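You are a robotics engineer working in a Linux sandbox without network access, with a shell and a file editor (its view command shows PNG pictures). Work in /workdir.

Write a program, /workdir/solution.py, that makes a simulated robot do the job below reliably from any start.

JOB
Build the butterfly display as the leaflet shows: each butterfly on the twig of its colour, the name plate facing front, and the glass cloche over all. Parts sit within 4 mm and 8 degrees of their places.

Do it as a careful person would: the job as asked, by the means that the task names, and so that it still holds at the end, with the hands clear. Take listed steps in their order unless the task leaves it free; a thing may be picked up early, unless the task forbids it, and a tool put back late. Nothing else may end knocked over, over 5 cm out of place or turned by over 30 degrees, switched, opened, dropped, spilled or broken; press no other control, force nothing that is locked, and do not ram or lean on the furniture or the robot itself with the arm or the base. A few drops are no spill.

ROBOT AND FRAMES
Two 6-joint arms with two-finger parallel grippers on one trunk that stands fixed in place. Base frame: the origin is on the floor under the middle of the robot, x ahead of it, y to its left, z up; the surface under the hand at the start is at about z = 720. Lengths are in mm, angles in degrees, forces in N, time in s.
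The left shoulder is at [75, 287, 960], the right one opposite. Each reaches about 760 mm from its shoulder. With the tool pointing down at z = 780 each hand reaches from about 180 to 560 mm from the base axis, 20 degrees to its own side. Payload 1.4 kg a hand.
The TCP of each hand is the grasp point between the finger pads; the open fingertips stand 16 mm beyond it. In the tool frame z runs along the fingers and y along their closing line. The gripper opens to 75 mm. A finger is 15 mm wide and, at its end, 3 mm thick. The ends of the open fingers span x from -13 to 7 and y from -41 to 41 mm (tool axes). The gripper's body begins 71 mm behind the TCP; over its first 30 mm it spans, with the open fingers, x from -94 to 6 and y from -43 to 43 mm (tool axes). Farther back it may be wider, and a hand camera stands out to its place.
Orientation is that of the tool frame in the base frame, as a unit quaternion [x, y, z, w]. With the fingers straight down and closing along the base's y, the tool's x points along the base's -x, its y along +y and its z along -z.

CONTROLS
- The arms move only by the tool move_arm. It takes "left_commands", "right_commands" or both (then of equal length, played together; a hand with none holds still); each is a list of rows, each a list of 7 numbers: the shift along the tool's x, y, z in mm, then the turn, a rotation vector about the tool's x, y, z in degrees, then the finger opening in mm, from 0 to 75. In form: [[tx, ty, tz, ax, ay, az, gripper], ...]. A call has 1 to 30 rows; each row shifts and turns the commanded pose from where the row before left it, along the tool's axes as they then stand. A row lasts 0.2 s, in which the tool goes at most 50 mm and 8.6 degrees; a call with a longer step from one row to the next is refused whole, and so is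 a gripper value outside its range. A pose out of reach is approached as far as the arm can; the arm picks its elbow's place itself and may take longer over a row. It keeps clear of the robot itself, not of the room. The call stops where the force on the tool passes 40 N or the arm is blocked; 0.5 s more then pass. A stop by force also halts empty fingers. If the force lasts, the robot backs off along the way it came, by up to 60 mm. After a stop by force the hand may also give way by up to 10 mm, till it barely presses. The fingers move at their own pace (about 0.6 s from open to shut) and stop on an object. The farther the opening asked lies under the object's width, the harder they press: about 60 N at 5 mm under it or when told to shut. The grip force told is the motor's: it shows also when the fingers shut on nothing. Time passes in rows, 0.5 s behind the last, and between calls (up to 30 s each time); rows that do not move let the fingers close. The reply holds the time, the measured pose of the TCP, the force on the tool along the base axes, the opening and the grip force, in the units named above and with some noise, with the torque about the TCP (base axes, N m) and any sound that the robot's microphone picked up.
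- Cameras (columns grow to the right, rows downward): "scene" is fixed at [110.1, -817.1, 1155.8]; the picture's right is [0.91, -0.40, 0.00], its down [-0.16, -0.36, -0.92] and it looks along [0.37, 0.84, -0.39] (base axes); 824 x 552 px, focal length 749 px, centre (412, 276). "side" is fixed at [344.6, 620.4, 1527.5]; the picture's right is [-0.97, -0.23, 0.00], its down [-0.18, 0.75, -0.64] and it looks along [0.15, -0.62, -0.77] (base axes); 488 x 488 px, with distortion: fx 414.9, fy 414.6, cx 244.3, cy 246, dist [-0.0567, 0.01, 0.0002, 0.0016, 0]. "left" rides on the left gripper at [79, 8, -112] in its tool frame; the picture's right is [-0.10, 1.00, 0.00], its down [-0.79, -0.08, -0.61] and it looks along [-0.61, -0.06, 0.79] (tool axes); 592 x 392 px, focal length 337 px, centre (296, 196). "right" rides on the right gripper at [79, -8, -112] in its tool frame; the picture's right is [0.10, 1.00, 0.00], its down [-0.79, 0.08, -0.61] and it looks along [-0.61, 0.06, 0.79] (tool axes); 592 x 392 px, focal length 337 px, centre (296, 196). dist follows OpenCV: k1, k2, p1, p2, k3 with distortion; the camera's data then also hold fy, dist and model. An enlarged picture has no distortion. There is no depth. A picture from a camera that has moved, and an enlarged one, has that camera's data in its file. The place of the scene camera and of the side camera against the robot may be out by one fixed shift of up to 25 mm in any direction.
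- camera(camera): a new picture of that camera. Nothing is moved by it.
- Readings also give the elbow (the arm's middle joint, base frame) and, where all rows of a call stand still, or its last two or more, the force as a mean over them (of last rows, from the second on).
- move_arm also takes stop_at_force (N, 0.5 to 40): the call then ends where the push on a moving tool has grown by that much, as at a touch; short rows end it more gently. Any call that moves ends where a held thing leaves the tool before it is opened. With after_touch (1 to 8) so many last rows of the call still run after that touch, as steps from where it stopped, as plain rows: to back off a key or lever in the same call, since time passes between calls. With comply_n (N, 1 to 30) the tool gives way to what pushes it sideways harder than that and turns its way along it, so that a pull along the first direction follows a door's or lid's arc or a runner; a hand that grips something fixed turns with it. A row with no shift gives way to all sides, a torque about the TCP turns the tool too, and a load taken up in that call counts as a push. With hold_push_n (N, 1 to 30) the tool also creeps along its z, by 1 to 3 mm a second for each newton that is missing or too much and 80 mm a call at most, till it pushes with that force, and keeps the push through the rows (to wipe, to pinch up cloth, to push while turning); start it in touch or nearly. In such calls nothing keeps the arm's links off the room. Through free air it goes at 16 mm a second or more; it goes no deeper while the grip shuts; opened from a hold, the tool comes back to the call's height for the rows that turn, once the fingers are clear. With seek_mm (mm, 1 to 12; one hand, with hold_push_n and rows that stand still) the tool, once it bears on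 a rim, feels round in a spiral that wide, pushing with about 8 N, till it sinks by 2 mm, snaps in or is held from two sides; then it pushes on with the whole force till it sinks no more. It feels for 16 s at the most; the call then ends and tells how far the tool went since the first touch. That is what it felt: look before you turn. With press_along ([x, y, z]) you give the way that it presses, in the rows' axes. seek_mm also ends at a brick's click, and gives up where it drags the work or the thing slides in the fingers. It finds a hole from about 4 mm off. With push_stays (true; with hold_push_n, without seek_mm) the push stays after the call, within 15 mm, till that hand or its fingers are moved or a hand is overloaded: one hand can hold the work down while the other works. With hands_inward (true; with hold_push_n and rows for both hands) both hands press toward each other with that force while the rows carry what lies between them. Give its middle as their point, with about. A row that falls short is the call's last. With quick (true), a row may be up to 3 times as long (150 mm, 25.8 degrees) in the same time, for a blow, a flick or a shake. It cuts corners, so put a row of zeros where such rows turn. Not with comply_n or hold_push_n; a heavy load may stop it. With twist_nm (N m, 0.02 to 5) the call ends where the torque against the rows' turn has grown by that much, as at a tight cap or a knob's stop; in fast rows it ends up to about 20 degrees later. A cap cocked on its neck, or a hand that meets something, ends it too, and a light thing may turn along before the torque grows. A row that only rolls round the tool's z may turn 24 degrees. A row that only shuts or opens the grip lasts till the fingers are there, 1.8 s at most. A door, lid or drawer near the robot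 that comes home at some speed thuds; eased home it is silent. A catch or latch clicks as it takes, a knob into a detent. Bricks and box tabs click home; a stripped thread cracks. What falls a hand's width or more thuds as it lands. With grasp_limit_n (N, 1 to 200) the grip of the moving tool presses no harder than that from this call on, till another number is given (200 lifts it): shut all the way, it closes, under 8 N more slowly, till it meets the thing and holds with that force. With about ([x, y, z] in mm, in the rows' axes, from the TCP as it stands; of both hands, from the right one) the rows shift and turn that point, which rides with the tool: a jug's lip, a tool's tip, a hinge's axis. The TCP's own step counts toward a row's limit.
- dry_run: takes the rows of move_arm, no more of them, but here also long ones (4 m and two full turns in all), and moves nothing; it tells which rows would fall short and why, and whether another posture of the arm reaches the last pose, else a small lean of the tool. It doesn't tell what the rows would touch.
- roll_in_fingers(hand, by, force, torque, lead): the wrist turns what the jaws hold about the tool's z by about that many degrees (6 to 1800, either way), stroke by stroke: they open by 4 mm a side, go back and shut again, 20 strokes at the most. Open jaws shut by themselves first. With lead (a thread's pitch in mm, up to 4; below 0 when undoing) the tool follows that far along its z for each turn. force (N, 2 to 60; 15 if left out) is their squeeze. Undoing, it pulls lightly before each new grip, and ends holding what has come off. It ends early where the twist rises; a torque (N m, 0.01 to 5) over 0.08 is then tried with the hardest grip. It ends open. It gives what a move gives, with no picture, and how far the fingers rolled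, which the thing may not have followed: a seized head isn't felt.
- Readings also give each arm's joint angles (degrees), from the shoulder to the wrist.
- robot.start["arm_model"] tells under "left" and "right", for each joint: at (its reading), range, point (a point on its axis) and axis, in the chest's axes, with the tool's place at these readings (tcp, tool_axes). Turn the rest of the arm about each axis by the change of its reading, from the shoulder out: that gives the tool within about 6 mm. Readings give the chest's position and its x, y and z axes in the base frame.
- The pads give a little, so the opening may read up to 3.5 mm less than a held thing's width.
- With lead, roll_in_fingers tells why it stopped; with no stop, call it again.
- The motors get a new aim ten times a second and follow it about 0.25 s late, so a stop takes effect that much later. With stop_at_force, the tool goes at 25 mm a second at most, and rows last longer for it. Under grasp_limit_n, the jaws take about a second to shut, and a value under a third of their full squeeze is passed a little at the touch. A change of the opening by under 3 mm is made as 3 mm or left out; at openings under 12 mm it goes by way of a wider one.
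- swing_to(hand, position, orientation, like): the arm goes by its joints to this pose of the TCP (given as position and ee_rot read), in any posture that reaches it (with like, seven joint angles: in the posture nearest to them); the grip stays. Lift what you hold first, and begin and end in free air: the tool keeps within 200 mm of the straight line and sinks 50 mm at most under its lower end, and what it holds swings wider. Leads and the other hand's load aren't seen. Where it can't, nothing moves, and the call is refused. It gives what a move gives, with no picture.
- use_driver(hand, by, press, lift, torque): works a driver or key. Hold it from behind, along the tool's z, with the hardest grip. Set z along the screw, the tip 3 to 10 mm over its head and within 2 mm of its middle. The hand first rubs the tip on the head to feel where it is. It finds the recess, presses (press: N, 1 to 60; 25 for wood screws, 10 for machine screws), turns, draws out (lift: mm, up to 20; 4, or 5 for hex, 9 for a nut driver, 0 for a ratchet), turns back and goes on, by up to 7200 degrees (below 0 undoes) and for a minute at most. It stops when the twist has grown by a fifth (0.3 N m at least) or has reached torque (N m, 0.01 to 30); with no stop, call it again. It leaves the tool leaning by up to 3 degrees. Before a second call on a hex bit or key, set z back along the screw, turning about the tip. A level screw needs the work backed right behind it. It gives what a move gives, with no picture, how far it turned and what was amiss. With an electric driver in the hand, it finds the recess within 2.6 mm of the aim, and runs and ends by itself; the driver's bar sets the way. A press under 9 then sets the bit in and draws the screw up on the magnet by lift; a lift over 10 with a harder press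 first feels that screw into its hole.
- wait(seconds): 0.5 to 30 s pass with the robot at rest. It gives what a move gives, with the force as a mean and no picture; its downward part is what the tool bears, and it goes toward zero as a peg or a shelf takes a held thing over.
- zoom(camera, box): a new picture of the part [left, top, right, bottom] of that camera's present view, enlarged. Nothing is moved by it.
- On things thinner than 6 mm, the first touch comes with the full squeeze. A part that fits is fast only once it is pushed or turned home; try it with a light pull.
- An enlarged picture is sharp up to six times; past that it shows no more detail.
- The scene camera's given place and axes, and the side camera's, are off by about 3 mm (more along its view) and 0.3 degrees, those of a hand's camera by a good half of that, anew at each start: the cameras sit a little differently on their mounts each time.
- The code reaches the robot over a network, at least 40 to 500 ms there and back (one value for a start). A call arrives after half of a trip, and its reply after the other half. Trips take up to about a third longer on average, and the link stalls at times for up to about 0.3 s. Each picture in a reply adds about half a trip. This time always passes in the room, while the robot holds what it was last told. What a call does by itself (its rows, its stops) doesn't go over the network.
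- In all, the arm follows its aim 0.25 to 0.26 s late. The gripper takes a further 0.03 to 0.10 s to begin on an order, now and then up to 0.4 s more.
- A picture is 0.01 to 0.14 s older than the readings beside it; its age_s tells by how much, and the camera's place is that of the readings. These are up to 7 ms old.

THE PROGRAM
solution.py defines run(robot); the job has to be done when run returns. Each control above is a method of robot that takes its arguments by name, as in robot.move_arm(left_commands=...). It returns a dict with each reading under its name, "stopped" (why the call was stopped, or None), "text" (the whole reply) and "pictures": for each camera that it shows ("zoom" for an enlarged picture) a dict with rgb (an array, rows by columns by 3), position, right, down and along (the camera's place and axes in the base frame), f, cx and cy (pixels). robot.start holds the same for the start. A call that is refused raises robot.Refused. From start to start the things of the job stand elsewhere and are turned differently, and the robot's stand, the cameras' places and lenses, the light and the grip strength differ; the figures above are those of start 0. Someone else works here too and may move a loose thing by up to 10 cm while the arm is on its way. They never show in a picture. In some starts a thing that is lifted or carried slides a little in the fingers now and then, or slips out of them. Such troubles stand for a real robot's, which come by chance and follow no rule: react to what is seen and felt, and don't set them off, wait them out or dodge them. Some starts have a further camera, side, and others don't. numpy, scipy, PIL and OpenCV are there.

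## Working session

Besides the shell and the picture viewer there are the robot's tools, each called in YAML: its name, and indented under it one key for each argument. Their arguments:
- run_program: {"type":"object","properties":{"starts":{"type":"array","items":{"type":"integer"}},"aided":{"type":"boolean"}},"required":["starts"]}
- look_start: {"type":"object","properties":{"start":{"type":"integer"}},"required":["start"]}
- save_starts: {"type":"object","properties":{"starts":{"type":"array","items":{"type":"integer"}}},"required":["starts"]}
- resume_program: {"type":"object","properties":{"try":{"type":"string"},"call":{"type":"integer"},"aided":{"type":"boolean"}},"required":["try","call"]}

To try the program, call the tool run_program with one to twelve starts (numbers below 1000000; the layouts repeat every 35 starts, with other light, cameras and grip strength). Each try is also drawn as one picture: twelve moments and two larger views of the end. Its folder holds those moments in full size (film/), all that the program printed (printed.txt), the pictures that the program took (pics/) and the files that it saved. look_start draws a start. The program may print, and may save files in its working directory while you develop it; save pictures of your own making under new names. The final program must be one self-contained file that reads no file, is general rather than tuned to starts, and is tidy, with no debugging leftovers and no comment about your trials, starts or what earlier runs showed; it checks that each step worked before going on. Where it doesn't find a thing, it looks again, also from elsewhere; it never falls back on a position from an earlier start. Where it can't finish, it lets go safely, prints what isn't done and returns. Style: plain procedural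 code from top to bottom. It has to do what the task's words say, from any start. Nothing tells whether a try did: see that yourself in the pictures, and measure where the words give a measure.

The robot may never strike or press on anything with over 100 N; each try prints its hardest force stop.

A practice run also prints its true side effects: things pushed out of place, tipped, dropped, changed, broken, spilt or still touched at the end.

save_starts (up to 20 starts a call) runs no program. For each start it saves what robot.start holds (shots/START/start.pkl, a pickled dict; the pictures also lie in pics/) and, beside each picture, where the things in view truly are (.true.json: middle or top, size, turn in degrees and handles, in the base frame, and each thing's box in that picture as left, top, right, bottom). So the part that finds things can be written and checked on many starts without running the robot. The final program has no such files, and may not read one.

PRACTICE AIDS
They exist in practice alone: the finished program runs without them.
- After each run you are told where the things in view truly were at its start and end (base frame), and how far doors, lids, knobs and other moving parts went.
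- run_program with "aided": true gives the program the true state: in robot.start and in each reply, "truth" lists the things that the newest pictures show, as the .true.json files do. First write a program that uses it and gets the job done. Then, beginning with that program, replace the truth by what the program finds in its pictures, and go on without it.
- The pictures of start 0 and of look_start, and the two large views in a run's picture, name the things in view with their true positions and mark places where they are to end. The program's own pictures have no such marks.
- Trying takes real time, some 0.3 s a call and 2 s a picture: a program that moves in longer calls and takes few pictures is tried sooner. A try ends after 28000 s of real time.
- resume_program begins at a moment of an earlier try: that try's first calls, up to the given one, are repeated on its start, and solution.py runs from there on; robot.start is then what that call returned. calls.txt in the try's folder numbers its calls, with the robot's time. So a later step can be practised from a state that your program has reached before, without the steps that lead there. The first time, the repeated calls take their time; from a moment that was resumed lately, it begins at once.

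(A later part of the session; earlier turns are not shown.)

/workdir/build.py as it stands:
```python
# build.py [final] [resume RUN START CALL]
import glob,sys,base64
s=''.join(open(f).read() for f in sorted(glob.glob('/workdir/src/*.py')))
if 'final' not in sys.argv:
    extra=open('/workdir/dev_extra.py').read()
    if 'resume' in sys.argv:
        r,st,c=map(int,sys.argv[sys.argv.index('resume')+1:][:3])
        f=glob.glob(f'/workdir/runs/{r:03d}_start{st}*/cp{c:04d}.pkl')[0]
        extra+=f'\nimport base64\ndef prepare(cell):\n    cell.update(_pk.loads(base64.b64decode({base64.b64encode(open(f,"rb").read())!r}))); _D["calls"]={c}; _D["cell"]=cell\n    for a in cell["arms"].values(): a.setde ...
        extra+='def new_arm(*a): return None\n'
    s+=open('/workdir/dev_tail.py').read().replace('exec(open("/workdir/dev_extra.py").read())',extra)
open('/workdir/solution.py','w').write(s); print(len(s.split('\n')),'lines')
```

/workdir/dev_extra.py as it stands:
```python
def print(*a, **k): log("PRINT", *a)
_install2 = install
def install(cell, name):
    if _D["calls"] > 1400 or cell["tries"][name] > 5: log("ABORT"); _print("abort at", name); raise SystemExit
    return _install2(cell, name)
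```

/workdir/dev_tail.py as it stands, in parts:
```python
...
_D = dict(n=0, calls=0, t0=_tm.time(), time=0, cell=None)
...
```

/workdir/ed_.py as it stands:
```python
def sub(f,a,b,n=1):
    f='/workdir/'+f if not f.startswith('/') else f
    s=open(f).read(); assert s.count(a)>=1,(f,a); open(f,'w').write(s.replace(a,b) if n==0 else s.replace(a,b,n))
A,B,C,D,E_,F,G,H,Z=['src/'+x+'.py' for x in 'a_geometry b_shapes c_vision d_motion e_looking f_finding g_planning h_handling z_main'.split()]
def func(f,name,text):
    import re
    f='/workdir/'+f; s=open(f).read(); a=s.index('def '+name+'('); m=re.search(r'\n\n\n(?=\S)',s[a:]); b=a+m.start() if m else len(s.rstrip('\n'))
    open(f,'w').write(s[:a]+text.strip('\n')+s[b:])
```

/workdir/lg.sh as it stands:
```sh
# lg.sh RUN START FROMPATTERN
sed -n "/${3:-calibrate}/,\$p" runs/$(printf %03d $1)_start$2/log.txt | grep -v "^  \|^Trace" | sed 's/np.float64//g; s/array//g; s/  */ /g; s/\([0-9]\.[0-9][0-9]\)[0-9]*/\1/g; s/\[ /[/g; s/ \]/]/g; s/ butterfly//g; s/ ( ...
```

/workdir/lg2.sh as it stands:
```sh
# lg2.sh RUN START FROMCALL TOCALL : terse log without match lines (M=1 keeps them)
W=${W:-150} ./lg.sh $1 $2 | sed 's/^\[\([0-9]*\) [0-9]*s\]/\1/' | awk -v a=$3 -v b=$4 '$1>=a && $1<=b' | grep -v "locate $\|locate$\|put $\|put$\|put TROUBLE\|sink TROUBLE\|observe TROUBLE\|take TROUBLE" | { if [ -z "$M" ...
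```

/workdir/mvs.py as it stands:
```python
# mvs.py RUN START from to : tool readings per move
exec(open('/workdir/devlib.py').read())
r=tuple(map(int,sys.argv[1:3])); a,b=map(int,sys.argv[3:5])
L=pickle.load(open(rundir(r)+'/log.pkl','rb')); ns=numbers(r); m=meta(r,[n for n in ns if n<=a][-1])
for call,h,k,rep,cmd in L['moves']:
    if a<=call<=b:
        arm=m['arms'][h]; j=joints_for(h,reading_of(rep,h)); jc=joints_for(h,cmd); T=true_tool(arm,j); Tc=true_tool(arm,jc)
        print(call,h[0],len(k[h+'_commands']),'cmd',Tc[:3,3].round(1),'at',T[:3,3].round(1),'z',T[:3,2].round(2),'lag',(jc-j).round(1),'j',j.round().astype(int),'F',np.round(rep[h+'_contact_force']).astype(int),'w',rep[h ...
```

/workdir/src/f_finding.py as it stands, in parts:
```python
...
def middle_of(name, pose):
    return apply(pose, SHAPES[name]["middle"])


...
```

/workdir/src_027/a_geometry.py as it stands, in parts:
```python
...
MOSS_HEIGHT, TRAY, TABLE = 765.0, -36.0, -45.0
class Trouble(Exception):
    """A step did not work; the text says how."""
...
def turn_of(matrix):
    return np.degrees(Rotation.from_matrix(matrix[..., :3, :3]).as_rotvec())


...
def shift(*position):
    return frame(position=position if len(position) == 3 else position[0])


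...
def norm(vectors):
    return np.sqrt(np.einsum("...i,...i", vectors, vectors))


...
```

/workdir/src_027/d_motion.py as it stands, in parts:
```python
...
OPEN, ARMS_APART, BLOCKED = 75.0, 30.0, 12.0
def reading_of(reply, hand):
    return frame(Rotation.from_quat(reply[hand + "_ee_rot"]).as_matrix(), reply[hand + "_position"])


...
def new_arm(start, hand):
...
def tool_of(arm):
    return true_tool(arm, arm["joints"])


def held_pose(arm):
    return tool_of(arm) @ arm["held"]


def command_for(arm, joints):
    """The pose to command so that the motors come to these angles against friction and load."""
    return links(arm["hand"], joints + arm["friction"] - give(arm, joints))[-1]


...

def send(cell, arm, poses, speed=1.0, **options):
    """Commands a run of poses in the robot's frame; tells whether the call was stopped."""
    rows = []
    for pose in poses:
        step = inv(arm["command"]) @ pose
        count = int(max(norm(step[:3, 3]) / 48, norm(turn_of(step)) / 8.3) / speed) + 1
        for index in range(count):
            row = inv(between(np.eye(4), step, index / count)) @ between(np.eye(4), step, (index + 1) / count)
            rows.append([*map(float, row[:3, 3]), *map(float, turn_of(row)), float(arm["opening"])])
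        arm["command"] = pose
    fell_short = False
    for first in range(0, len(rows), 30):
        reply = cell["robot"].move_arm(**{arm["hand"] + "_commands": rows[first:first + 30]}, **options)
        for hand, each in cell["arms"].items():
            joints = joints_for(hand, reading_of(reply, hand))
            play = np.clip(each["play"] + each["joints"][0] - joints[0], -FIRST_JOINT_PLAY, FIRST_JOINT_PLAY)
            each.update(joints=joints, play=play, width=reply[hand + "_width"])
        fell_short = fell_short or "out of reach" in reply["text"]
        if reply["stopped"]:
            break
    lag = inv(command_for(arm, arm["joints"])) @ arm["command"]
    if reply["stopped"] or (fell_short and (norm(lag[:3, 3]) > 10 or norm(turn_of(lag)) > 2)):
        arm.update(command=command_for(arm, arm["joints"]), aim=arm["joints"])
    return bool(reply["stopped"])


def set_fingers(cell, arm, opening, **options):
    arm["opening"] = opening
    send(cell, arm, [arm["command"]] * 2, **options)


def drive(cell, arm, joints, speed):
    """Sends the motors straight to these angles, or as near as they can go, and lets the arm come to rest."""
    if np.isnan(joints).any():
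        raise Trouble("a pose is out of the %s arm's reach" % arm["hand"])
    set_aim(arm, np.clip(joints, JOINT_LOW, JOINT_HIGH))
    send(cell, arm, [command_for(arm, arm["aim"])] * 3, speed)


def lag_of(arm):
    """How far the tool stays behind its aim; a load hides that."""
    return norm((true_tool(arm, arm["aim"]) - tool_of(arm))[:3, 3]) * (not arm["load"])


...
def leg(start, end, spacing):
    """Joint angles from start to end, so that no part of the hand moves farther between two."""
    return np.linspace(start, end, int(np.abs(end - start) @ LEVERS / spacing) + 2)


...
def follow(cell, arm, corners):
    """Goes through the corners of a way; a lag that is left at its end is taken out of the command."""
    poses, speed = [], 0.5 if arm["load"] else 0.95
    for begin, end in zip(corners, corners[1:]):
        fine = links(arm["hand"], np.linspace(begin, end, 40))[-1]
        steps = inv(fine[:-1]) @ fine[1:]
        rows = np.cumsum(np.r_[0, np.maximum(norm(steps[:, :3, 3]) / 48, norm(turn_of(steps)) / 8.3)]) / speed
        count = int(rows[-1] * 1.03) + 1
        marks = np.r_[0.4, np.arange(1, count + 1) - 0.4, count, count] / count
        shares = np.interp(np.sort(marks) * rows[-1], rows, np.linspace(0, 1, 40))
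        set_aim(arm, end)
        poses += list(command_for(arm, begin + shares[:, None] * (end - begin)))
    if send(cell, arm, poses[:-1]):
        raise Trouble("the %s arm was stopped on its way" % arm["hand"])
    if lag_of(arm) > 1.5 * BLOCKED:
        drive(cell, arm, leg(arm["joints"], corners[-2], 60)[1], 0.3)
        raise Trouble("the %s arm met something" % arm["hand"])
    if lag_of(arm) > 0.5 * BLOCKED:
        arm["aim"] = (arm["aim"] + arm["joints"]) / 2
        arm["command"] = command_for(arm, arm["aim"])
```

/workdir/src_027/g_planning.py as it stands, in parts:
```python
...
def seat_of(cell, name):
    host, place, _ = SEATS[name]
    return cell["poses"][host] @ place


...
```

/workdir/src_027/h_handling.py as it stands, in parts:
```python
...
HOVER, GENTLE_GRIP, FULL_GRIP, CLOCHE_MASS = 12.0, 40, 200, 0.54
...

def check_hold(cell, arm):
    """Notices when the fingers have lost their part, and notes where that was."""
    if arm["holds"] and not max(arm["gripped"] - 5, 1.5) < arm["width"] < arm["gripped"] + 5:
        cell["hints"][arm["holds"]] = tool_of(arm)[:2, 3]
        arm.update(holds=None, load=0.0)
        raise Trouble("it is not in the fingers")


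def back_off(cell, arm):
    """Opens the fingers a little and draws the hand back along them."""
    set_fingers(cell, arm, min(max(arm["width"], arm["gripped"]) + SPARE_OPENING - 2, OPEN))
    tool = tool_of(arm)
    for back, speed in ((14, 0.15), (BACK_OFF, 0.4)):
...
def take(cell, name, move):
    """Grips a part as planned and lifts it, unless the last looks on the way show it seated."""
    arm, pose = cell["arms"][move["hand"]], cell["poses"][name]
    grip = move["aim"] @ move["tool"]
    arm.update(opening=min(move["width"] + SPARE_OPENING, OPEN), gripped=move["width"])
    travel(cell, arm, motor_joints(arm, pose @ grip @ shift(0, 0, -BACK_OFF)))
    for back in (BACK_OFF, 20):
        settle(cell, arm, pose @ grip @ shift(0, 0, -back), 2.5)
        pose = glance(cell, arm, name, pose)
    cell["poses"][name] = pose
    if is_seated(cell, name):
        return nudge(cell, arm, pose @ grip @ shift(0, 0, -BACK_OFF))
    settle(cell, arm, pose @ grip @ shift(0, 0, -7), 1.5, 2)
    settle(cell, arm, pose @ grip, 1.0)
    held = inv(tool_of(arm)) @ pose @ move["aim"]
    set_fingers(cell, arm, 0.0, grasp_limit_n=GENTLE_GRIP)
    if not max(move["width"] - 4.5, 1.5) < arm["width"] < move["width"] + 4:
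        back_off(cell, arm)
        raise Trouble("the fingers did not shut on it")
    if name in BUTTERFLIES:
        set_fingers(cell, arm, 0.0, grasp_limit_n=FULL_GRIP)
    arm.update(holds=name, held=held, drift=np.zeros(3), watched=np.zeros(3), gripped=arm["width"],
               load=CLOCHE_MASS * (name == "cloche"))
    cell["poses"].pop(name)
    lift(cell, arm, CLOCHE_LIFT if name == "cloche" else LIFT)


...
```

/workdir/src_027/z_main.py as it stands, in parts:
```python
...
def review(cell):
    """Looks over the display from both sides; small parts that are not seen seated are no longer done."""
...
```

```bash
cd /workdir && cat src/f_finding.py
```

```text
# ----------------------------------------------------------------- finding

BUTTERFLIES = [colour + " butterfly" for colour in (*LOWER_SLEEVES, *UPPER_SLEEVES)]
KEY_COLOURS = {"lower branch": ("green", "blue", "orange"), "upper branch": ("purple", "teal", "pink"),
               "toadstool": ("red",), "snail": ("shell",), "fir cone": ("scales",), "name plate": ("gold",),
               **{name: (name.split()[0], "brown") for name in BUTTERFLIES}}
LEFT_PLACES = [(60, 180), (-130, 190), (-140, 380), (-40, 480)]
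RIGHT_PLACES = [(-110, -30), (0, -170), (-50, -330)]
ALL_PLACES = [(x, y) for x in (-150, 50) for y in range(-400, 501, 180)]
LIKELY, SURE = 0.38, 0.55
STANDING, SLIDING, TIGHT = (3, 3, 1, 0.1, 0.1, 0.1), (6, 6, 0.1, 0.01, 0.01, 3), (0.3, 0.04)
FRONT, PIVOT, SHELL, KNOB = np.array([-1.0, 0.0, 0.0]), 9 * UP, 19 * UP, 201 * UP
HOLDERS = {"name plate": shift([(-140, 0, -31)]),
           **dict.fromkeys(BUTTERFLIES, shift([(*at, -31.4) for at in RACK_HOLES]))}
ATTITUDES = frame(Rotation.random(900, 0).as_matrix())
UPRIGHTS = spin(2, np.arange(0, 360, 10.0))
SWEEP = shift(sheet((-120, -120, 0), (240, 0, 0), (0, 240, 0), 6))
STABLE_TILTS = {"fir cone": (0, 90), "snail": (0, 90, 57), "toadstool": (0, 76, 156)}


def attitudes_of(name):
    """Sets of attitudes in which a part may lie."""
    if name in STABLE_TILTS:
        return [turns @ spin(1, tilt) for tilt in STABLE_TILTS[name]
                for turns in np.split(UPRIGHTS, 3 if tilt == 90 else 1)]
    return [UPRIGHTS, ATTITUDES]


def tumbled(pose):
    """The snail standing and lying in all directions, with its shell where it is."""
    attitudes = np.r_[UPRIGHTS[:1], UPRIGHTS[::3] @ spin(1, 82)]
    return shift(apply(pose, SHELL)) @ attitudes @ shift(-SHELL)


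def plausibility(name, pose):
    """Below 1 for a pose in which a part would not rest by itself."""
    unsteady = min(abs(tilt_of(pose) - tilt) for tilt in STABLE_TILTS.get(name, [tilt_of(pose)]))
    return np.interp(unsteady, (15, 35), (1, 0.75))


def best_first(name, found):
    """Sorts (pose, rating) guesses by how well they are rated and how well the part would rest so."""
    return sorted(found, key=lambda guess: -guess[1] * plausibility(name, guess[0]))


def middle_of(name, pose):
    return apply(pose, SHAPES[name]["middle"])


def focus_of(name, pose, margin):
    """The middle and the radius of the ball that a close picture of a part has to show."""
    if name == "cloche":
        return apply(pose, KNOB), 27 + margin
    return middle_of(name, pose), SHAPES[name]["radius"] + margin


def in_sight(picture, points, blockers=()):
    seen = inside(picture, project(picture, points))
    seen[seen] = ~unseen(picture, points[seen], blockers)
    return seen


def height_over_floor(name, poses):
    corners = SHAPES[name]["hull"]["corners"] @ np.swapaxes(poses[..., :3, :3], -1, -2) + poses[..., None, :3, 3]
    return (corners[..., 2] - floor_under(corners)).min(axis=-1)


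def is_free(point, known):
    """Whether a point lies clear of the known things."""
    return all(norm(apply(pose, SHAPES[name]["cloud"]) - point).min() > 6
               for name, pose in known.items() if name != "tray")


def glimpses(pictures, colour, size, known):
    """Points at which patches of a colour, about size mm across, line up in the pictures."""
    heights, lines = np.arange(-42, 150, 2.0), []
    pieces = [piece for name, pose in known.items() if name != "tray" for piece in placed_pieces(name, pose)]
    alike = [(pose @ piece["middle"])[:3] for piece, pose in pieces if piece["colour"] == colour]
    for picture in pictures:
        eye = picture["pose"][:3, 3]
        for ray, area in zip(*blobs(picture, colour, (0.3 * size / 700) ** 2)):
            line = eye + np.outer((heights - eye[2]) / min(ray[2], -0.3), ray)
            explained = any(norm(np.cross(point - eye, ray)) < 7 for point in alike)
            if ray[2] < -0.3 and 0.35 < np.sqrt(area) * norm(line[0] - eye) / size < 3 and not explained:
                lines.append(np.c_[line, np.full(len(line), 0.6 if hidden(eye, line[:1], pieces)[0] else 1)])
    if not lines:
        return []
    points, weights = np.split(np.concatenate(lines[:300]), [3], axis=1)
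    agreed, count = np.zeros(len(points)), np.full(len(points), 1.0)
    for picture in pictures:
        near, wide = (patch_likeness(picture, colour, points, share * size) for share in (0.6, 3))
        seen = in_sight(picture, points)
        agreed, count = agreed + seen * (near - wide), count + seen
    scores = (weights[:, 0] * agreed / count * (np.abs(points[:, 0] + 10) < 280) * (np.abs(points[:, 1]) < 650)
              * ((points[:, 2] < 45) | (norm(points[:, :2]) < 110)))
    chosen = []
    for index in np.argsort(-scores)[:1500]:
        point = points[index]
        if scores[index] > 0.07 and len(chosen) < 7 and all(norm(point - each) > size for each in chosen):
            if is_free(point, known):
                chosen.append(point)
    return chosen


def wing_colour(pictures, name, pose, spot_sets):
    """The colour that most of a butterfly's wing spots show, if any shows clearly."""
    wings = [spots[(colours == name.split()[0]) & (spots[:, 6] > 0)] for spots, colours in spot_sets]
    votes = {colour: colour_scores(pictures, [(spots, np.full(len(spots), colour)) for spots in wings],
                                   pose[None], 0.5)[0] for colour in (*LOWER_SLEEVES, *UPPER_SLEEVES)}
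    return max(votes, key=votes.get) if max(votes.values()) > 0.3 else None


def rating_of(name, fit, blockers):
    """From 0 to 1, how well the pictures bear out a fitted part's outline and each of its colours."""
    pictures, pose = fit["pictures"], fit["pose"]
    spot_sets = [spots_in_sight(picture, name, pose, blockers) for picture in pictures]
    shares = [(max(agreed[0], 0) + 3) / (seen[0] + 5)
              for colour, (agreed, seen) in colour_tallies(pictures, spot_sets, pose[None], 0.5).items()
              if colour not in FAINT] or [0.6]
    rating = np.sqrt(np.exp(np.mean(np.log(shares))) * fit["support"])
    if name in BUTTERFLIES and pose[2, 3] < 10:
        rating *= {name.split()[0]: 1, None: 0.75}.get(wing_colour(pictures, name, pose, spot_sets), 0.4)
    return rating


def match(cell, pictures, name, pose, doubt, slack=(0.9, 0.15)):
    """Fits a part near a pose to the pictures; gives its pose and a rating from 0 to 1."""
    blockers = standing_pieces(cell, [name])
    starts = [pose, search(pictures, name, [pose], doubt, blockers)[0]]
    if name == "snail" and len(pictures) > 1:
        starts += [*pose @ UPRIGHTS[6::6], *starts[1] @ UPRIGHTS[3::6]]
    fits = [fit_edges(pictures, name, start, doubt, blockers, slack=slack) for start in starts]
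    return max(((fit["pose"], rating_of(name, fit, blockers)) for fit in fits), key=lambda guess: guess[1])


def note_move(cell, name, change):
    """Notes that a thing has moved, and with it all that is seated on it."""
    cell["poses"][name] = change @ cell["poses"][name]
    for part in cell["done"]:
        if SEATS[part][0] == name and part in cell["poses"]:
            note_move(cell, part, change)


def host_fit(pictures, host, pose, blockers, reaches=NEAR):
    """Fits the cameras to a host that stands at a pose; a branch may have turned and tipped in its socket."""
    return fit_edges(pictures, host, pose, (0.1, 2 if host in STANDS else 0.3), blockers, reaches,
                     (reaches[0] / 2, 0.15))


def host_starts(picture, host, pose, blockers):
    """The poses from which a host is sought, each with its reaches and a handicap; the likeliest first."""
    yield pose, NEAR, 0
    by_colour = search([picture], host, [pose], (6, 0.1), blockers)[0]
    handicap = 0.03 + 0.006 * norm(middle_of(host, by_colour) - middle_of(host, pose))
    yield by_colour, NEAR, handicap
    if host in STANDS:
        turns = np.r_[np.outer((0, -4, 4, -8, 8), UP), ring(4, 0, sides=6)]
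        for start, extra in ((pose, 0), (by_colour, handicap)):
            pivot = apply(start, PIVOT)
            upright = moved(start, np.r_[0, 0, 0, turn_of(swing(start[:3, 2], UP))], pivot)
            for turned in moved(upright, np.c_[0 * turns, turns], pivot):
                yield turned, NEAR, 0.04 + extra
    yield pose, FAR, 0.2 if host in STANDS else 0.05


def registered(cell, pictures, host, blockers=()):
    """The pictures with their cameras placed by a host that they show; None if they do not show it.

    A picture in which the host should be seen, but is not, is marked as adrift.
    """
    known, blockers = cell["poses"][host], standing_pieces(cell, [host]) + list(blockers)
    enough, fits = 0.35 if host == "base" else 0.5, []
    for picture in pictures:
        best = dict(support=enough, pose=known, pictures=[picture])
        for start, reaches, handicap in host_starts(picture, host, known, blockers):
            fit = host_fit([picture], host, start, blockers, reaches)
            best = max(best, dict(fit, support=fit["support"] - handicap), key=lambda each: each["support"])
            if best["support"] > 0.72 or not fit["sought"][0]:
                break
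        fits.append(best)
    if all(each["support"] == enough for each in fits):
        return None
    joint = []
    for pose in (each["pose"] for each in fits if each["support"] > enough):
        views = [dict(each["pictures"][0], pose=shift(middle_of(host, pose) - middle_of(host, each["pose"]))
                      @ each["pictures"][0]["pose"]) for each in fits]
        joint.append(host_fit(views, host, pose, blockers))
    fit = max(joint, key=lambda each: each["support"])
    if host in STANDS:
        note_move(cell, host, shift(apply(known, PIVOT) - apply(fit["pose"], PIVOT)) @ fit["pose"] @ inv(known))
    return [dict(view, pose=cell["poses"][host] @ inv(fit["pose"]) @ view["pose"], adrift=adrift)
            for view, adrift in zip(fit["pictures"], fit["found"] < 0.8 * enough * (fit["sought"] - 10))]


def follow_leads(cell, pictures, name, leads, known):
    """The poses clear of known things that (point, seed poses, weight) leads come to, with ratings, best first."""
    found = []
    for point, seeds, weight in leads:
        views = [picture for picture in pictures if in_sight(picture, point[None])[0]]
        views = sorted(views, key=lambda view: norm(view["pose"][:3, 3] - point))[:4]
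        if name in STABLE_TILTS and views and norm(point[:2]) > 110:
            way = unit(sum(unit(view["pose"][:3, 3] - point) for view in views))
            seeds = np.r_[seeds, shift(np.outer(-height_over_floor(name, seeds), way / way[2])) @ seeds]
        heights = height_over_floor(name, seeds)
        seeds = seeds[(heights > -8) & ((heights < 20) | (norm(point[:2]) < 110))]
        if len(seeds) and views:
            doubt = (2, 8) if len(seeds) > 1 else (1, 2)
            pose, score = search(views, name, seeds, doubt, rounds=5, count=160)
            if is_free(middle_of(name, pose), known):
                found.append((pose, score * weight, views))
    found = sorted(found, key=lambda guess: -guess[1])[:5]
    return best_first(name, [match(cell, views, name, pose, (2, 6)) for pose, _, views in found])


def guesses(cell, pictures, name):
    """Poses that a part may have anywhere in these pictures, with their ratings, best first."""
    if name == "cloche":
        return [cloche_guess(cell, pictures)]
    leads = [(middle_of(name, pose), pose[None], 1) for pose in HOLDERS.get(name, ())]
    found = follow_leads(cell, pictures, name, leads, {})
    known = {other: pose for other, pose in cell["poses"].items() if other not in (name, "cloche")}
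    for colour in KEY_COLOURS[name]:
        if found and found[0][1] * plausibility(name, found[0][0]) > 0.68:
            break
        corners = np.concatenate([piece["corners"] for piece in SHAPES[name]["pieces"] if piece["colour"] == colour])
        key, size = (corners.min(axis=0) + corners.max(axis=0)) / 2, min(np.ptp(corners, axis=0).max(), 25)
        leads = [(point, shift(point) @ turns @ shift(-key), 0.95 ** rank)
                 for rank, point in enumerate(glimpses(pictures, colour, size, known)) for turns in attitudes_of(name)]
        found = best_first(name, found + follow_leads(cell, pictures, name, leads, known))
    return found


def cloche_guess(cell, pictures):
    """The pose of the cloche upright on the tray, found by its rim, and its rating."""
    places = shift(sheet((-150, 100, TRAY), (330, 0, 0), (0, 430, 0), 4))
    scores = colour_scores(pictures, [SPOTS["cloche"]] * len(pictures), places, 3)
    pose, _ = search(pictures, "cloche", places[np.argsort(-scores)[:25]], (2, 2, 0.5, 0, 0, 0))
    return match(cell, pictures, "cloche", pose, STANDING)


def nearer_arm(cell, point):
    return min(cell["arms"].values(), key=lambda arm: norm(apply(arm["mount"], SHOULDER[arm["hand"]]) - point))


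def survey(cell, places, count, side=np.zeros(3), arm=None):
    """Wide pictures of these places on the table, by this arm or else by the nearer one."""
    pictures = []
    for place in places:
        point = np.r_[place, -20.0]
        pictures += look_at(cell, arm or nearer_arm(cell, point), point, 150, count, (340, 400), side)
    return pictures


def mind_cloche(cell, point):
    """Looks where the cloche stands now, if a hand at this point could meet it."""
    known = cell["poses"].get("cloche", shift(50, 350, TRAY))[:3, 3]
    if norm((point - known)[:2]) < 330:
        pictures = look_at(cell, nearer_arm(cell, known), known, 190, 2, (380, 420, 460))
        pose, rating = cloche_guess(cell, pictures)
        if rating > SURE - 0.1:
            cell["poses"]["cloche"] = pose


def follow_base(cell, pictures):
    """Notes where the base stands, if the pictures show that it has been moved; tells whether they show it."""
    known = cell["poses"]["base"]
    places = {name: inv(known) @ cell["poses"][name] for name in cell["done"]}

    def fit_from(start):
        blockers = [piece for name, place in places.items() for piece in placed_pieces(name, start @ place)]
        return fit_edges(pictures, "base", start, SLIDING, blockers, FAR)

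    def best_of(poses):
        scores = sum(colour_scores(pictures, [SPOTS[name]] * len(pictures), poses @ place, 2)
                     for name, place in dict(places, base=np.eye(4)).items())
        return poses[scores.argmax()]

    fit = fit_from(known)
    if fit["support"] < 0.6:
        fit = fit_from(best_of(SWEEP @ known))
        fit = fit_from(best_of(fit["pose"] @ spin(2, np.arange(-60, 60, 1.5))))
    change = inv(known) @ fit["pose"]
    if fit["support"] > 0.6 and (norm(change[:2, 3]) > 2.5 or abs(turn_of(change)[2]) > 1.5):
        note_move(cell, "base", fit["pose"] @ inv(known))
    return fit["support"] > 0.6


def seek_base(cell):
    """Looks for the base with a free hand, round where it was last seen."""
    arm = next(arm for arm in cell["arms"].values() if not arm["holds"])
    follow_base(cell, look_at(cell, arm, cell["poses"]["base"][:3, 3], 190, 3, (380, 420, 460)))


def survey_tray(cell, arm, places, side=np.zeros(3)):
    """Pictures of places on the tray; where the base stood off its place, the arm's frame is set by the tray."""
    pictures = survey(cell, places, 2, side, arm)
    swept = search(pictures, "tray", SWEEP @ spin(2, heading(arm["mount"][:, 0])), (4, 4, 0, 0, 0, 2))[0]
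    fits = [fit_edges(pictures, "tray", start, SLIDING, reaches=FAR)
            for start in (np.eye(4), inv(cell["poses"]["base"]), swept)]
    best = max(fits, key=lambda fit: fit["support"])
    if best["support"] < fits[0]["support"] + 0.15 or norm(best["pose"][:2, 3]) < 8:
        return pictures
    arm["mount"] = inv(best["pose"]) @ arm["mount"]
    cell["poses"]["base"] = inv(best["pose"])
    return survey(cell, places, 2, side, arm)


def take_stock(cell):
    """Looks over the tray and notes where each part lies, or seems to."""
    pictures = survey_tray(cell, cell["arms"]["left"], LEFT_PLACES)
    pose, rating = cloche_guess(cell, pictures)
    if rating > SURE - 0.1:
        cell["poses"]["cloche"] = pose
    pictures += survey_tray(cell, cell["arms"]["right"], RIGHT_PLACES, FRONT)
    for name in sorted(KEY_COLOURS, key=lambda name: name in RINGS):
        for pose, rating in guesses(cell, pictures, name)[:1]:
            if rating > LIKELY:
                cell["poses"][name] = pose


def inspect(cell, name, pose):
    """Looks closely at a place where a part should be; tells whether it is there."""
    (point, radius), host = focus_of(name, pose, 25), SEATS[name][0]
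    near = host in cell["poses"] and norm(seat_of(cell, name)[:3, 3] - pose[:3, 3]) < 15
    arm, side = nearer_arm(cell, point), pose[:3, :3] @ FRONT * (name in HOLDERS and not near)
    if name == "cloche" and not near:
        pictures = look_at(cell, arm, pose[:3, 3], 105, 3, (300, 350, 400, 450))
    else:
        pictures = look_at(cell, arm, point, radius, 2 + (name in RINGS), (200, 250, 320, 380),
                           -side if side[2] < -0.4 else side)
    if near:
        pictures = registered(cell, pictures, host, placed_pieces(name, pose)) or pictures
    pose, rating = match(cell, pictures, name, pose, STANDING if name == "cloche" else (2, 5))
    if rating * plausibility(name, pose) < (SURE if near else 0.72):
        pose, rating = best_first(name, [(pose, rating)] + guesses(cell, pictures, name))[0]
    if name == "snail" and not near:
        pose, rating = best_first(name, [match(cell, pictures, name, each, (2, 6))
                                         for each in (pose, *tumbled(pose))])[0]
    if name in RINGS and tilt_of(pose) < 22 and not near:
        pose = moved(pose, np.r_[0, 0, 0, turn_of(swing(pose[:3, 2], UP))], middle_of(name, pose))
    sure = rating > SURE - 0.1 * (name == "cloche")
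    if sure:
        cell["poses"][name] = pose
    return sure


def locate(cell, name):
    """Makes sure where a part lies: where it was last seen, else round there, else anywhere."""
    if name in cell["poses"]:
        last = cell["poses"][name] if name == "cloche" else cell["poses"].pop(name)
        cell["hints"][name] = middle_of(name, last)[:2]
        if inspect(cell, name, last):
            return
    hint = cell["hints"].get(name, (-40, -250 if name in HOLDERS else 300))
    for place in [hint] + sorted(ALL_PLACES, key=lambda place: norm(np.subtract(place, hint))):
        for pose, rating in guesses(cell, survey(cell, [place], 3), name)[:2]:
            if rating > LIKELY and inspect(cell, name, pose):
                return
    raise Trouble("it was not found")
```

```bash
cd /workdir && export OMP_NUM_THREADS=1; cat > /tmp/e.py <<'E'
exec(open('/workdir/ed_.py').read())
sub(D,'''    if reply["stopped"] or (fell_short and (norm(lag[:3, 3]) > 10 or norm(turn_of(lag)) > 2)):
        arm.update(command=command_for(arm, arm["joints"]), aim=arm["joints"])
    return bool(reply["stopped"])
''','''    if reply["stopped"]:
        arm.update(command=reading_of(reply, arm["hand"]), aim=arm["joints"], friction=np.zeros(6))
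    elif fell_short and (norm(lag[:3, 3]) > 10 or norm(turn_of(lag)) > 2):
        forget_lag(arm, 1.0)
    return bool(reply["stopped"])
''')
sub(D,'''def send(cell''','''def forget_lag(arm, share):
    """Takes a share of the arm's lag for an error in the record of what it was told."""
    arm["aim"] = arm["aim"] + share * (arm["joints"] - arm["aim"])
    arm["command"] = command_for(arm, arm["aim"])


def send(cell''')
sub(D,'''        drive(cell, arm, leg(arm["joints"], corners[-2], 60)[1], 0.3)
        raise Trouble("the %s arm met something" % arm["hand"])
    if lag_of(arm) > 0.5 * BLOCKED:
        arm["aim"] = (arm["aim"] + arm["joints"]) / 2
        arm["command"] = command_for(arm, arm["aim"])''','''        drive(cell, arm, leg(arm["joints"], corners[-2], 60)[1], 0.3)
        forget_lag(arm, lag_of(arm) > BLOCKED)
        raise Trouble("the %s arm met something" % arm["hand"])
    if lag_of(arm) > 0.5 * BLOCKED:
        forget_lag(arm, 0.5)''')
func(H,'check_hold','''
def check_hold(cell, arm):
    """Notices when the fingers have lost their part, and notes where that was."""
    if arm["holds"] and not max(arm["gripped"] - 5, 1.5) < arm["width"] < arm["gripped"] + 5:
        name, place = arm["holds"], middle_of(arm["holds"], held_pose(arm))[:2]
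        cell["hints"][name] = place
        if name == "cloche":
            seat = seat_of(cell, name)[:3, 3]
            cell["poses"][name] = shift(seat if norm(place - seat[:2]) < 30 else np.r_[place, TRAY])
        arm.update(holds=None, load=0.0)
        raise Trouble("it is not in the fingers")
''')
E
python3 /tmp/e.py && python3 build.py resume 27 41 873
```

```text
2409 lines
```

resume_program:
  try: "027_start41"
  call: 873

```text
start 41: the program ran to its end; ended at 1717 s after 141 calls; force stops 0; side effects: none; picture: runs/028_start41/film.png
truly, at the start (base frame, mm): round cloche base middle [522.0, 50.0, 747.0], turned -90.0 degrees; lower branch middle [480.0, 218.0, 754.0], turned 174.0 degrees; blue butterfly middle [502.0, -210.0, 763.0], turned -90.0 degrees; orange butterfly middle [577.0, -240.0, 763.0], turned -90.0 degrees; white butterfly middle [427.0, -255.0, 763.0], turned -90.0 degrees; green butterfly middle [577.0, -90.0, 763.0], turned -90.0 degrees; upper branch middle [594.0, 230.0, 768.0], turned -90.0 degrees; yellow butterfly middle [427.0, -330.0, 763.0], turned -90.0 degrees; red butterfly middle [577.0, -165.0, 763.0], turned -90.0 degrees; pink butterfly middle [427.0, -180.0, 763.0], turned -90.0 degrees; teal butterfly middle [502.0, -285.0, 763.0], turned -90.0 degrees; purple butterfly middle [502.0, -135.0, 763.0], turned -90.0 degrees; snail shell middle [371.0, 370.0, 744.0], turned -114.0 degrees; toadstool middle [464.0, 381.0, 750.0], turned -7.0 degrees; fir cone middle [453.0, 532.0, 742.0], turned -151.0 degrees; butterfly name plate middle [382.0, 50.0, 748.0], turned -90.0 degrees
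truly, at the end (base frame, mm): round cloche base middle [522.0, 50.0, 747.0], turned -90.0 degrees; lower branch middle [542.0, 50.0, 784.0], turned -90.0 degrees; blue butterfly middle [528.0, 102.0, 816.0], turned -89.0 degrees; orange butterfly middle [527.0, -1.0, 816.0], turned -89.0 degrees; white butterfly middle [567.0, 74.0, 816.0], turned -89.0 degrees; green butterfly middle [566.0, 26.0, 816.0], turned -87.0 degrees; upper branch middle [523.0, 50.0, 837.0], turned -89.0 degrees; yellow butterfly middle [498.0, 81.0, 870.0], turned -87.0 degrees; red butterfly middle [500.0, 21.0, 870.0], turned -89.0 degrees; pink butterfly middle [546.0, 84.0, 870.0], turned -91.0 degrees; teal butterfly middle [549.0, 17.0, 870.0], turned -91.0 degrees; purple butterfly middle [525.0, 52.0, 889.0], turned -88.0 degrees; snail shell middle [488.0, 50.0, 773.0], turned -174.0 degrees; toadstool middle [488.0, 93.0, 778.0], turned -67.0 degrees; fir cone middle [488.0, 7.0, 779.0], turned 142.0 degrees; butterfly name plate middle [462.0, 50.0, 771.0], turned -90.0 degrees
```

```bash
cd /workdir; W=150 ./lg2.sh 28 41 873 1100 | cut -c1-150 | head -50; python3 mvs.py 28 41 888 897 | cut -c1-230
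```

```text
889 l 11 cmd [-150.1  248.9  374.9] at [-146.5  250.4  375.7] z [ 0.59 -0.04 -0.81] lag [-0.4 -0.9  1.  -0.2  0.3 -0.2] j [ 0 -7 77 70  0  0] F [-2 -2 -3] w 22.3 
890 r 11 cmd [-97.1 -44.6 160.2] at [-97.8 -44.8 163.2] z [ 0.5   0.22 -0.84] lag [-0.1  0.3  0.2 -0.5  0.1  0.2] j [40 28 84 38 -7 12] F [-6 -6 -2] w 22.3 
892 r 7 cmd [-104.5   19.7  160.7] at [-104.1   19.   163.5] z [ 0.54 -0.12 -0.84] lag [ 0.2  0.6 -0.6  0.5 -0.3  0.7] j [ 50  50  46  70 -27  55] F [ -7 -10  -3] w 22.3 
894 r 13 cmd [-153.8 -348.8  392. ] at [-151.4 -347.9  395. ] z [ 0.68 -0.03 -0.73] lag [-0.4 -0.7  1.4 -0.5  0.4  0.1] j [ 0 -8 77 71  0  0] F [3 0 4] w 22.3 
895 l 9 cmd [-42.   92.  202.8] at [-40.4  95.4 205.6] z [ 0.31 -0.23 -0.92] lag [-0.5 -0.1  0.8 -0.7 -0.  -0.1] j [-21  26  75  53  -4  20] F [ 3 -1  1] w 22.3 
897 l 9 cmd [-89.7   0.1 184.3] at [-88.5   2.8 182.8] z [ 0.53  0.12 -0.84] lag [-0.4 -0.1 -0.1 -0.1  0.2 -0.2] j [-42  24  83  48  29 -42] F [ 6 -4  1] w 22.3 
```

```bash
cd /workdir && cat lg2.sh; grep -nE "cloche|PRINT| ! |observe|sink" runs/028_start41/log.txt | cut -c1-170 | head -50
```

```text
# lg2.sh RUN START FROMCALL TOCALL : terse log without match lines (M=1 keeps them)
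W=${W:-150} ./lg.sh $1 $2 | sed 's/^\[\([0-9]*\) [0-9]*s\]/\1/' | awk -v a=$3 -v b=$4 '$1>=a && $1<=b' | grep -v "locate $\|locate$\|put $\|put$\|put TROUBLE\|sink TROUBLE\|observe TROUBLE\|take TROUBLE" | { if [ -z "$M" ]; then grep -v " match #" | sed 's/registered \(#[0-9]*\) \[[^]]*\] \(.* yaw [-0-9.]*\).*/\1 \2/; s/ drift.*//; s/observe //'; else cat; fi; }
129:[907 1522s] ===== cloche
130:[914 1542s] match #77 [909, 912, 914] cloche [ 57.6 351.3 -36.2   0.1   0.3  -0. ] d[-0.5  0.7 -0.   0.   0.1 -0. ] r0.77 s0.90 (0.2s)
132:[914 1542s] is_seated cloche False [ 57.6 351.3 -27.9   0.1   0.3  -0. ] (0.0s)
133:[914 1542s] plan cloche merit -2 left [  4   1 200] y10 p60  (0.3s)
134:[917 1548s] match #78 [917] cloche [ 57.3 350.3 -35.3   0.1   0.3  -0. ] d[-0.3 -1.   0.9  0.   0.  -0. ] r0.67 s0.76 (0.1s)
135:[919 1551s] match #79 [919] cloche [ 57.1 350.3 -35.2   0.1   0.3  -0. ] d[-0.2 -0.   0.   0.  -0.   0. ] r0.68 s0.78 (0.1s)
136:[919 1551s] is_seated cloche False [ 57.1 350.3 -26.9   0.1   0.3  -0. ] (0.0s)
137:[925 1564s]    ! left stopped in row 13 (left hand): the held thing left the tool; the commanded pose is now the measured one []
139:[925 1564s] PRINT cloche: it is not in the fingers
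140:[925 1564s] ===== cloche
141:[931 1574s] match #80 [927, 929, 931] cloche [ 94.8 357.7 -35.7   0.   -0.    0. ] d[ 0.7  0.7  0.3  0.  -0.   0. ] r0.04 s0.04 (0.2s)
142:[931 1574s] guesses cloche [0.78] (array([ 61., 352.,  71.]), 'tilt 0')
144:[931 1574s] is_seated cloche False [ 61.  352.3 -27.4   0.    0.2  -0. ] (0.0s)
145:[931 1574s] plan cloche merit -4 left [  4  -1 200] y-10 p60  (0.3s)
146:[934 1581s] match #81 [934] cloche [ 61.3 350.5 -35.6   0.1   0.2  -0. ] d[ 0.2 -1.7  0.1  0.   0.  -0. ] r0.70 s0.81 (0.1s)
147:[937 1585s] match #82 [937] cloche [ 61.5 349.9 -34.9   0.1   0.2  -0. ] d[ 0.3 -0.6  0.6  0.   0.  -0. ] r0.68 s0.76 (0.1s)
148:[937 1585s] is_seated cloche False [ 61.5 349.9 -26.6   0.1   0.2  -0. ] (0.0s)
152:[955 1618s] observe off [ -0.7  -0.1 184.4   0.1  -0.9   0.3] drift [-0.  -0.1 -0. ] (6.1s)
155:[967 1636s] observe off [  0.2   0.3 150.5  -0.2  -0.   -0.2] drift [ 0.2  0.  -0. ] (7.5s)
158:[976 1650s] observe off [  0.1   0.9 103.2  -0.    0.4  -0.1] drift [ 0.2  0.1 -0. ] (7.7s)
161:[985 1665s] observe off [ 0.3 -1.8 60.  -0.1 -0.1  0.1] drift [ 0. -0. -0.] (9.6s)
164:[994 1679s] observe off [ 0.1 -0.6 25.3  0.3  0.1 -0.1] drift [-0.1  0.  -0. ] (9.1s)
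167:[1002 1692s] observe off [0.1 1.1 0.7 0.5 0.5 0. ] drift [-0.1  0.  -0. ] (8.9s)
170:[1006 1699s] observe off [0.2 1.  0.7 0.5 0.5 0. ] drift [-0.1 -0.  -0. ] (11.1s)
171:[1006 1699s] sink [0.  1.2 0.5] (28.1s)
174:[1012 1710s] match #98 [1012] cloche [  0.9  -1.3  -8.7   0.    0.  -20. ] d[ 0.9 -1.3 -0.4  0.   0.  -0. ] r0.70 s0.81 (0.0s)
175:[1012 1710s] is_seated cloche True [  0.9  -1.3  -0.4   0.    0.  -20. ] (0.0s)
176:[1014 1717s] PRINT The display is complete.
177:[1014 1717s] PRINT calls 1014 robot time 1717 real 1729 cpu 33 rss 400
```

```bash
cd /workdir && python3 mvs.py 28 41 921 926 | cut -c1-200; python3 mvs.py 28 41 939 947 | cut -c1-200; python3 mvs.py 27 40 866 878 | cut -c1-200
```

```text
921 l 3 cmd [ 50.4 347.9 169. ] at [ 49.6 349.5 170. ] z [ 0.85  0.16 -0.51] lag [-0.1  0.1  0.3 -0.7 -0.2  0. ] j [ 10  16 114 -15   3   6] F [-2 -1  0] w 40.3 
922 l 3 cmd [ 50.3 348.4 169.6] at [ 49.6 349.5 170. ] z [ 0.85  0.16 -0.51] lag [-0.   0.1  0.  -0.2 -0.3  0.1] j [ 10  16 114 -15   3   6] F [-2  0  0] w 40.3 
923 l 3 cmd [ 50.7 349.1 170.9] at [ 50.7 350.4 172. ] z [ 0.85  0.16 -0.51] lag [-0.1  0.1  0.1 -0.1 -0.1  0.2] j [ 10  16 114 -15   3   6] F [-1  0  0] w 40.3 
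924 l 2 cmd [ 50.7 349.1 170.9] at [ 50.7 350.9 172.4] z [ 0.85  0.16 -0.51] lag [-0.2  0.1  0.3 -0.4 -0.1 -0.1] j [ 10  16 114 -14   3   6] F [-2  0 -1] w 25.1 
925 l 13 cmd [ 71.5 353.  242.4] at [ 72.9 355.  238.4] z [ 0.92  0.17 -0.36] lag [-0.2 -0.8  0.7 -0.6  0.2 -0. ] j [ 10  13 110 -17   3   6] F [1 0 1] w 0.0 stopped in row 13 (left hand): the held th
926 l 7 cmd [-108.6  320.6  143.9] at [-107.5  320.4  144.5] z [ 0.53  0.12 -0.84] lag [ 0.1 -0.2  0.3 -0.1 -0.1  0.1] j [  9  -2 126  19   4   4] F [5 0 0] w 0.0 
939 l 3 cmd [ 56.9 350.8 170.4] at [ 54.4 350.9 171.3] z [ 0.85 -0.15 -0.5 ] lag [-0.1  0.6 -0.8  0.4  0.1 -0.3] j [ 16  19 110 -11 -20  20] F [-2 -1  0] w 40.0 
940 l 2 cmd [ 56.9 350.8 170.4] at [ 55.1 352.3 170.9] z [ 0.85 -0.14 -0.5 ] lag [-0.1  0.5 -0.7  0.5 -0.3 -0.1] j [ 16  19 110 -11 -20  20] F [-2  0  0] w 25.2 
941 l 13 cmd [ 76.1 354.1 239.3] at [ 57.8 352.4 190.4] z [ 0.86 -0.14 -0.5 ] lag [-0.1 -2.3 -1.6 -5.4 -0.8 -0.1] j [ 16  18 107  -7 -20  20] F [ 1  0 -6] w 25.2 
942 l 5 cmd [ 71.1 353.7 275.9] at [ 55.1 351.9 228. ] z [ 0.86 -0.14 -0.49] lag [-0.  -2.  -2.2 -4.4 -0.8  0.1] j [ 16  15 103   0 -20  20] F [ 2  0 -5] w 25.2 
943 l 5 cmd [ 68.2 353.7 314.8] at [ 53.7 353.4 268.3] z [ 0.85 -0.14 -0.51] lag [-0.1 -1.8 -1.9 -5.  -1.1  0.1] j [ 16  14  94  11 -19  20] F [-4 -2 -9] w 25.2 
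944 l 5 cmd [ 67.5 350.7 350.9] at [ 55.6 350.6 309.9] z [ 0.86 -0.15 -0.49] lag [-0.1 -1.4 -1.7 -4.8 -0.9  0. ] j [ 16  14  85  19 -20  20] F [-1 -1 -5] w 25.2 
945 l 5 cmd [ 65.6 353.4 384.2] at [ 54.9 353.2 344.9] z [ 0.85 -0.14 -0.51] lag [-0.  -1.2 -1.8 -4.7 -0.9 -0. ] j [ 16  15  75  29 -19  20] F [-2 -1 -6] w 25.2 
946 l 4 cmd [ 63.7 351.  409.8] at [ 54.7 352.3 371.1] z [ 0.85 -0.14 -0.5 ] lag [-0.  -1.3 -1.7 -4.7 -1.3  0. ] j [ 16  17  66  35 -20  20] F [-2 -1 -6] w 25.2 
947 l 18 cmd [  0.7   0.7 443.9] at [ -4.4   4.1 393.2] z [ 0.76 -0.44 -0.48] lag [-0.1 -2.1 -1.6 -5.8  0.4  0.1] j [-30  15  65  34   3   6] F [ 0  1 -7] w 25.2 
867 l 4 cmd [ 50.7 356.3 169.4] at [ 46.8 356.5 170.8] z [ 0.81 -0.48 -0.35] lag [-0.3  0.7 -0.9  0.2  0.7  0. ] j [ 16  27 106 -11 -42  21] F [-2  0  0] w 39.4 
868 l 3 cmd [ 56.5 352.9 165.8] at [ 52.7 353.2 166.9] z [ 0.81 -0.47 -0.35] lag [-0.2  0.7 -0.6 -0.3  0.5 -0.4] j [ 16  29 105 -11 -41  21] F [-2 -1 -1] w 39.4 
869 l 2 cmd [ 56.5 352.9 165.8] at [ 53.7 352.5 167.2] z [ 0.81 -0.47 -0.35] lag [-0.1  0.7 -0.9  0.4  0.1  0. ] j [ 16  29 105 -12 -41  21] F [-2  0  0] w 25.5 
870 l 12 cmd [ 69.6 352.5 230.5] at [ 53.2 351.9 183.9] z [ 0.81 -0.47 -0.34] lag [-0.  -1.7 -2.7 -3.8 -1.5  0.1] j [ 16  27 104  -9 -41  21] F [ 0  1 -6] w 25.5 
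871 l 5 cmd [ 67.4 352.8 270.7] at [ 53.8 353.2 224.8] z [ 0.81 -0.47 -0.34] lag [-0.1 -1.6 -2.9 -3.4 -1.3  0.1] j [ 16  23  99  -1 -41  21] F [ 0  0 -6] w 25.5 
872 l 5 cmd [ 64.4 350.7 309.6] at [ 53.1 352.4 264.1] z [ 0.81 -0.47 -0.35] lag [-0.2 -1.5 -2.8 -3.5 -1.3 -0. ] j [ 16  21  93   8 -41  21] F [ 6  2 -4] w 25.5 
873 l 5 cmd [ 61.9 350.  349. ] at [ 52.9 351.9 302.3] z [ 0.81 -0.47 -0.35] lag [-0.1 -1.6 -2.7 -3.9 -1.2 -0.3] j [ 16  20  85  17 -41  21] F [ 0 -1 -6] w 25.5 
874 l 5 cmd [ 61.1 350.7 384.2] at [ 52.2 352.2 343.9] z [ 0.81 -0.47 -0.35] lag [-0.1 -0.6 -3.3 -3.5 -1.3  0. ] j [ 16  20  76  25 -41  21] F [-2  0 -6] w 25.5 
875 l 4 cmd [ 60.4 350.2 407.1] at [ 52.9 351.8 368. ] z [ 0.81 -0.47 -0.35] lag [-0.  -0.5 -3.1 -3.7 -1.5  0.1] j [ 16  22  68  32 -41  21] F [-2  0 -6] w 25.5 
876 l 18 cmd [ -4.1   2.1 447.8] at [-12.7   2.7 388.1] z [ 0.81 -0.48 -0.33] lag [ 0.5 -1.3 -2.9 -6.1 -0.1 -0.2] j [-34  17  72  24   4   0] F [ 6 -4  0] w 25.5 
877 r 9 cmd [-136.3 -153.8  301.1] at [-138.4 -155.9  302.1] z [ 0.36  0.41 -0.84] lag [ 0.3  0.7 -0.5 -0.  -0.2  0. ] j [ 18   2  85  63  17 -23] F [2 1 3] w 22.4 
878 l 4 cmd [  4.    2.2 440.9] at [ -6.1   4.9 386.5] z [ 0.81 -0.48 -0.33] lag [ 0.4 -0.6 -3.1 -5.9 -0.1  0.1] j [-33  18  72  23   4   0] F [-1  0 -5] w 25.5 
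```

```bash
cd /workdir && export OMP_NUM_THREADS=1; cat > /tmp/e.py <<'E'
exec(open('/workdir/ed_.py').read())
sub(H,'''arm["holds"], middle_of(arm["holds"], held_pose(arm))[:2]''','''arm["holds"], tool_of(arm)[:2, 3]''')
sub(H,'''    set_fingers(cell, arm, 0.0, grasp_limit_n=GENTLE_GRIP)''','''    set_fingers(cell, arm, 0.0, grasp_limit_n=FULL_GRIP if name == "cloche" else GENTLE_GRIP)''')
sub('build.py',"""        extra+='def new_arm(*a): return None\\n'""","""        extra+='def new_arm(*a): return None\\n'
        extra+=f'_review = review\\ndef review(cell):\\n    if _D["calls"] > {c}: _review(cell)\\n'""")
E
python3 /tmp/e.py && python3 build.py resume 27 41 873
```

```text
2412 lines
```

resume_program:
  try: "027_start41"
  call: 873

```text
start 41: the program ran to its end; ended at 1631 s after 110 calls; force stops 0; side effects: none; picture: runs/029_start41/film.png
truly, at the start (base frame, mm): round cloche base middle [522.0, 50.0, 747.0], turned -90.0 degrees; lower branch middle [480.0, 218.0, 754.0], turned 174.0 degrees; blue butterfly middle [502.0, -210.0, 763.0], turned -90.0 degrees; orange butterfly middle [577.0, -240.0, 763.0], turned -90.0 degrees; white butterfly middle [427.0, -255.0, 763.0], turned -90.0 degrees; green butterfly middle [577.0, -90.0, 763.0], turned -90.0 degrees; upper branch middle [594.0, 230.0, 768.0], turned -90.0 degrees; yellow butterfly middle [427.0, -330.0, 763.0], turned -90.0 degrees; red butterfly middle [577.0, -165.0, 763.0], turned -90.0 degrees; pink butterfly middle [427.0, -180.0, 763.0], turned -90.0 degrees; teal butterfly middle [502.0, -285.0, 763.0], turned -90.0 degrees; purple butterfly middle [502.0, -135.0, 763.0], turned -90.0 degrees; snail shell middle [371.0, 370.0, 744.0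], turned -114.0 degrees; toadstool middle [464.0, 381.0, 750.0], turned -7.0 degrees; fir cone middle [453.0, 532.0, 742.0], turned -151.0 degrees; butterfly name plate middle [382.0, 50.0, 748.0], turned -90.0 degrees
truly, at the end (base frame, mm): round cloche base middle [522.0, 50.0, 747.0], turned -90.0 degrees; lower branch middle [542.0, 50.0, 784.0], turned -90.0 degrees; blue butterfly middle [528.0, 102.0, 816.0], turned -89.0 degrees; orange butterfly middle [527.0, -1.0, 816.0], turned -89.0 degrees; white butterfly middle [567.0, 74.0, 816.0], turned -89.0 degrees; green butterfly middle [567.0, 26.0, 816.0], turned -87.0 degrees; upper branch middle [523.0, 50.0, 837.0], turned -89.0 degrees; yellow butterfly middle [498.0, 81.0, 870.0], turned -87.0 degrees; red butterfly middle [500.0, 21.0, 870.0], turned -89.0 degrees; pink butterfly middle [546.0, 84.0, 870.0], turned -91.0 degrees; teal butterfly middle [550.0, 17.0, 870.0], turned -91.0 degrees; purple butterfly middle [525.0, 52.0, 889.0], turned -88.0 degrees; snail shell middle [488.0, 50.0, 773.0], turned -174.0 degrees; toadstool middle [488.0, 93.0, 778.0], turned -67.0 degrees; fir cone middle [488.0, 7.0, 779.0], turned 142.0 degrees; butterfly name plate middle [462.0, 50.0, 771.0], turned -90.0 degrees
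```

```bash
cd /workdir; grep -E "plan|PRINT| ! |take" runs/029_start41/log.txt | cut -c1-170 | head -20; python3 mvs.py 29 41 889 894 | cut -c1-200
```

```text
[880 1459s] plan cloche merit -2 left [  4   1 200] y10 p60  (0.3s)
[894 1485s] take width 25.0 (34.6s)
[983 1631s] PRINT The display is complete.
[983 1631s] PRINT calls 983 robot time 1631 real 244 cpu 9 rss 151
889 l 13 cmd [ 71.1 350.9 241.6] at [ 53.5 350.4 190.9] z [ 0.85  0.16 -0.5 ] lag [-0.3 -2.6 -1.  -6.   0.2 -0.1] j [ 10  15 112 -12   3   6] F [ 1  0 -6] w 25.0 
890 l 5 cmd [ 66.  348.9 277.5] at [ 50.  348.7 227.6] z [ 0.85  0.16 -0.51] lag [-0.3 -2.5 -1.2 -5.7  0.2 -0.1] j [ 10  12 106  -2   3   6] F [ 1  1 -5] w 25.0 
891 l 5 cmd [ 63.5 349.1 317.3] at [ 50.5 349.3 267. ] z [ 0.85  0.16 -0.51] lag [-0.3 -2.5 -1.3 -5.4  0.2 -0.1] j [10 11 99  7  3  6] F [ 0 -1 -6] w 25.0 
892 l 5 cmd [ 60.4 348.3 357.2] at [ 49.9 349.1 305.5] z [ 0.85  0.16 -0.51] lag [-0.4 -2.4 -2.  -4.7  0.3 -0.1] j [10 10 91 15  3  6] F [ 0  0 -6] w 25.0 
893 l 5 cmd [ 59.4 348.2 392.6] at [ 49.1 348.7 348. ] z [ 0.84  0.16 -0.51] lag [-0.2 -1.8 -1.5 -5.2  0.  -0.1] j [10 12 79 26  3  6] F [-1  0 -7] w 25.0 
894 l 4 cmd [ 58.6 348.4 415.6] at [ 49.6 349.1 372.9] z [ 0.85  0.15 -0.51] lag [-0.3 -1.9 -0.9 -5.7  0.1 -0.2] j [10 13 71 32  3  6] F [6 1 0] w 25.0 
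```

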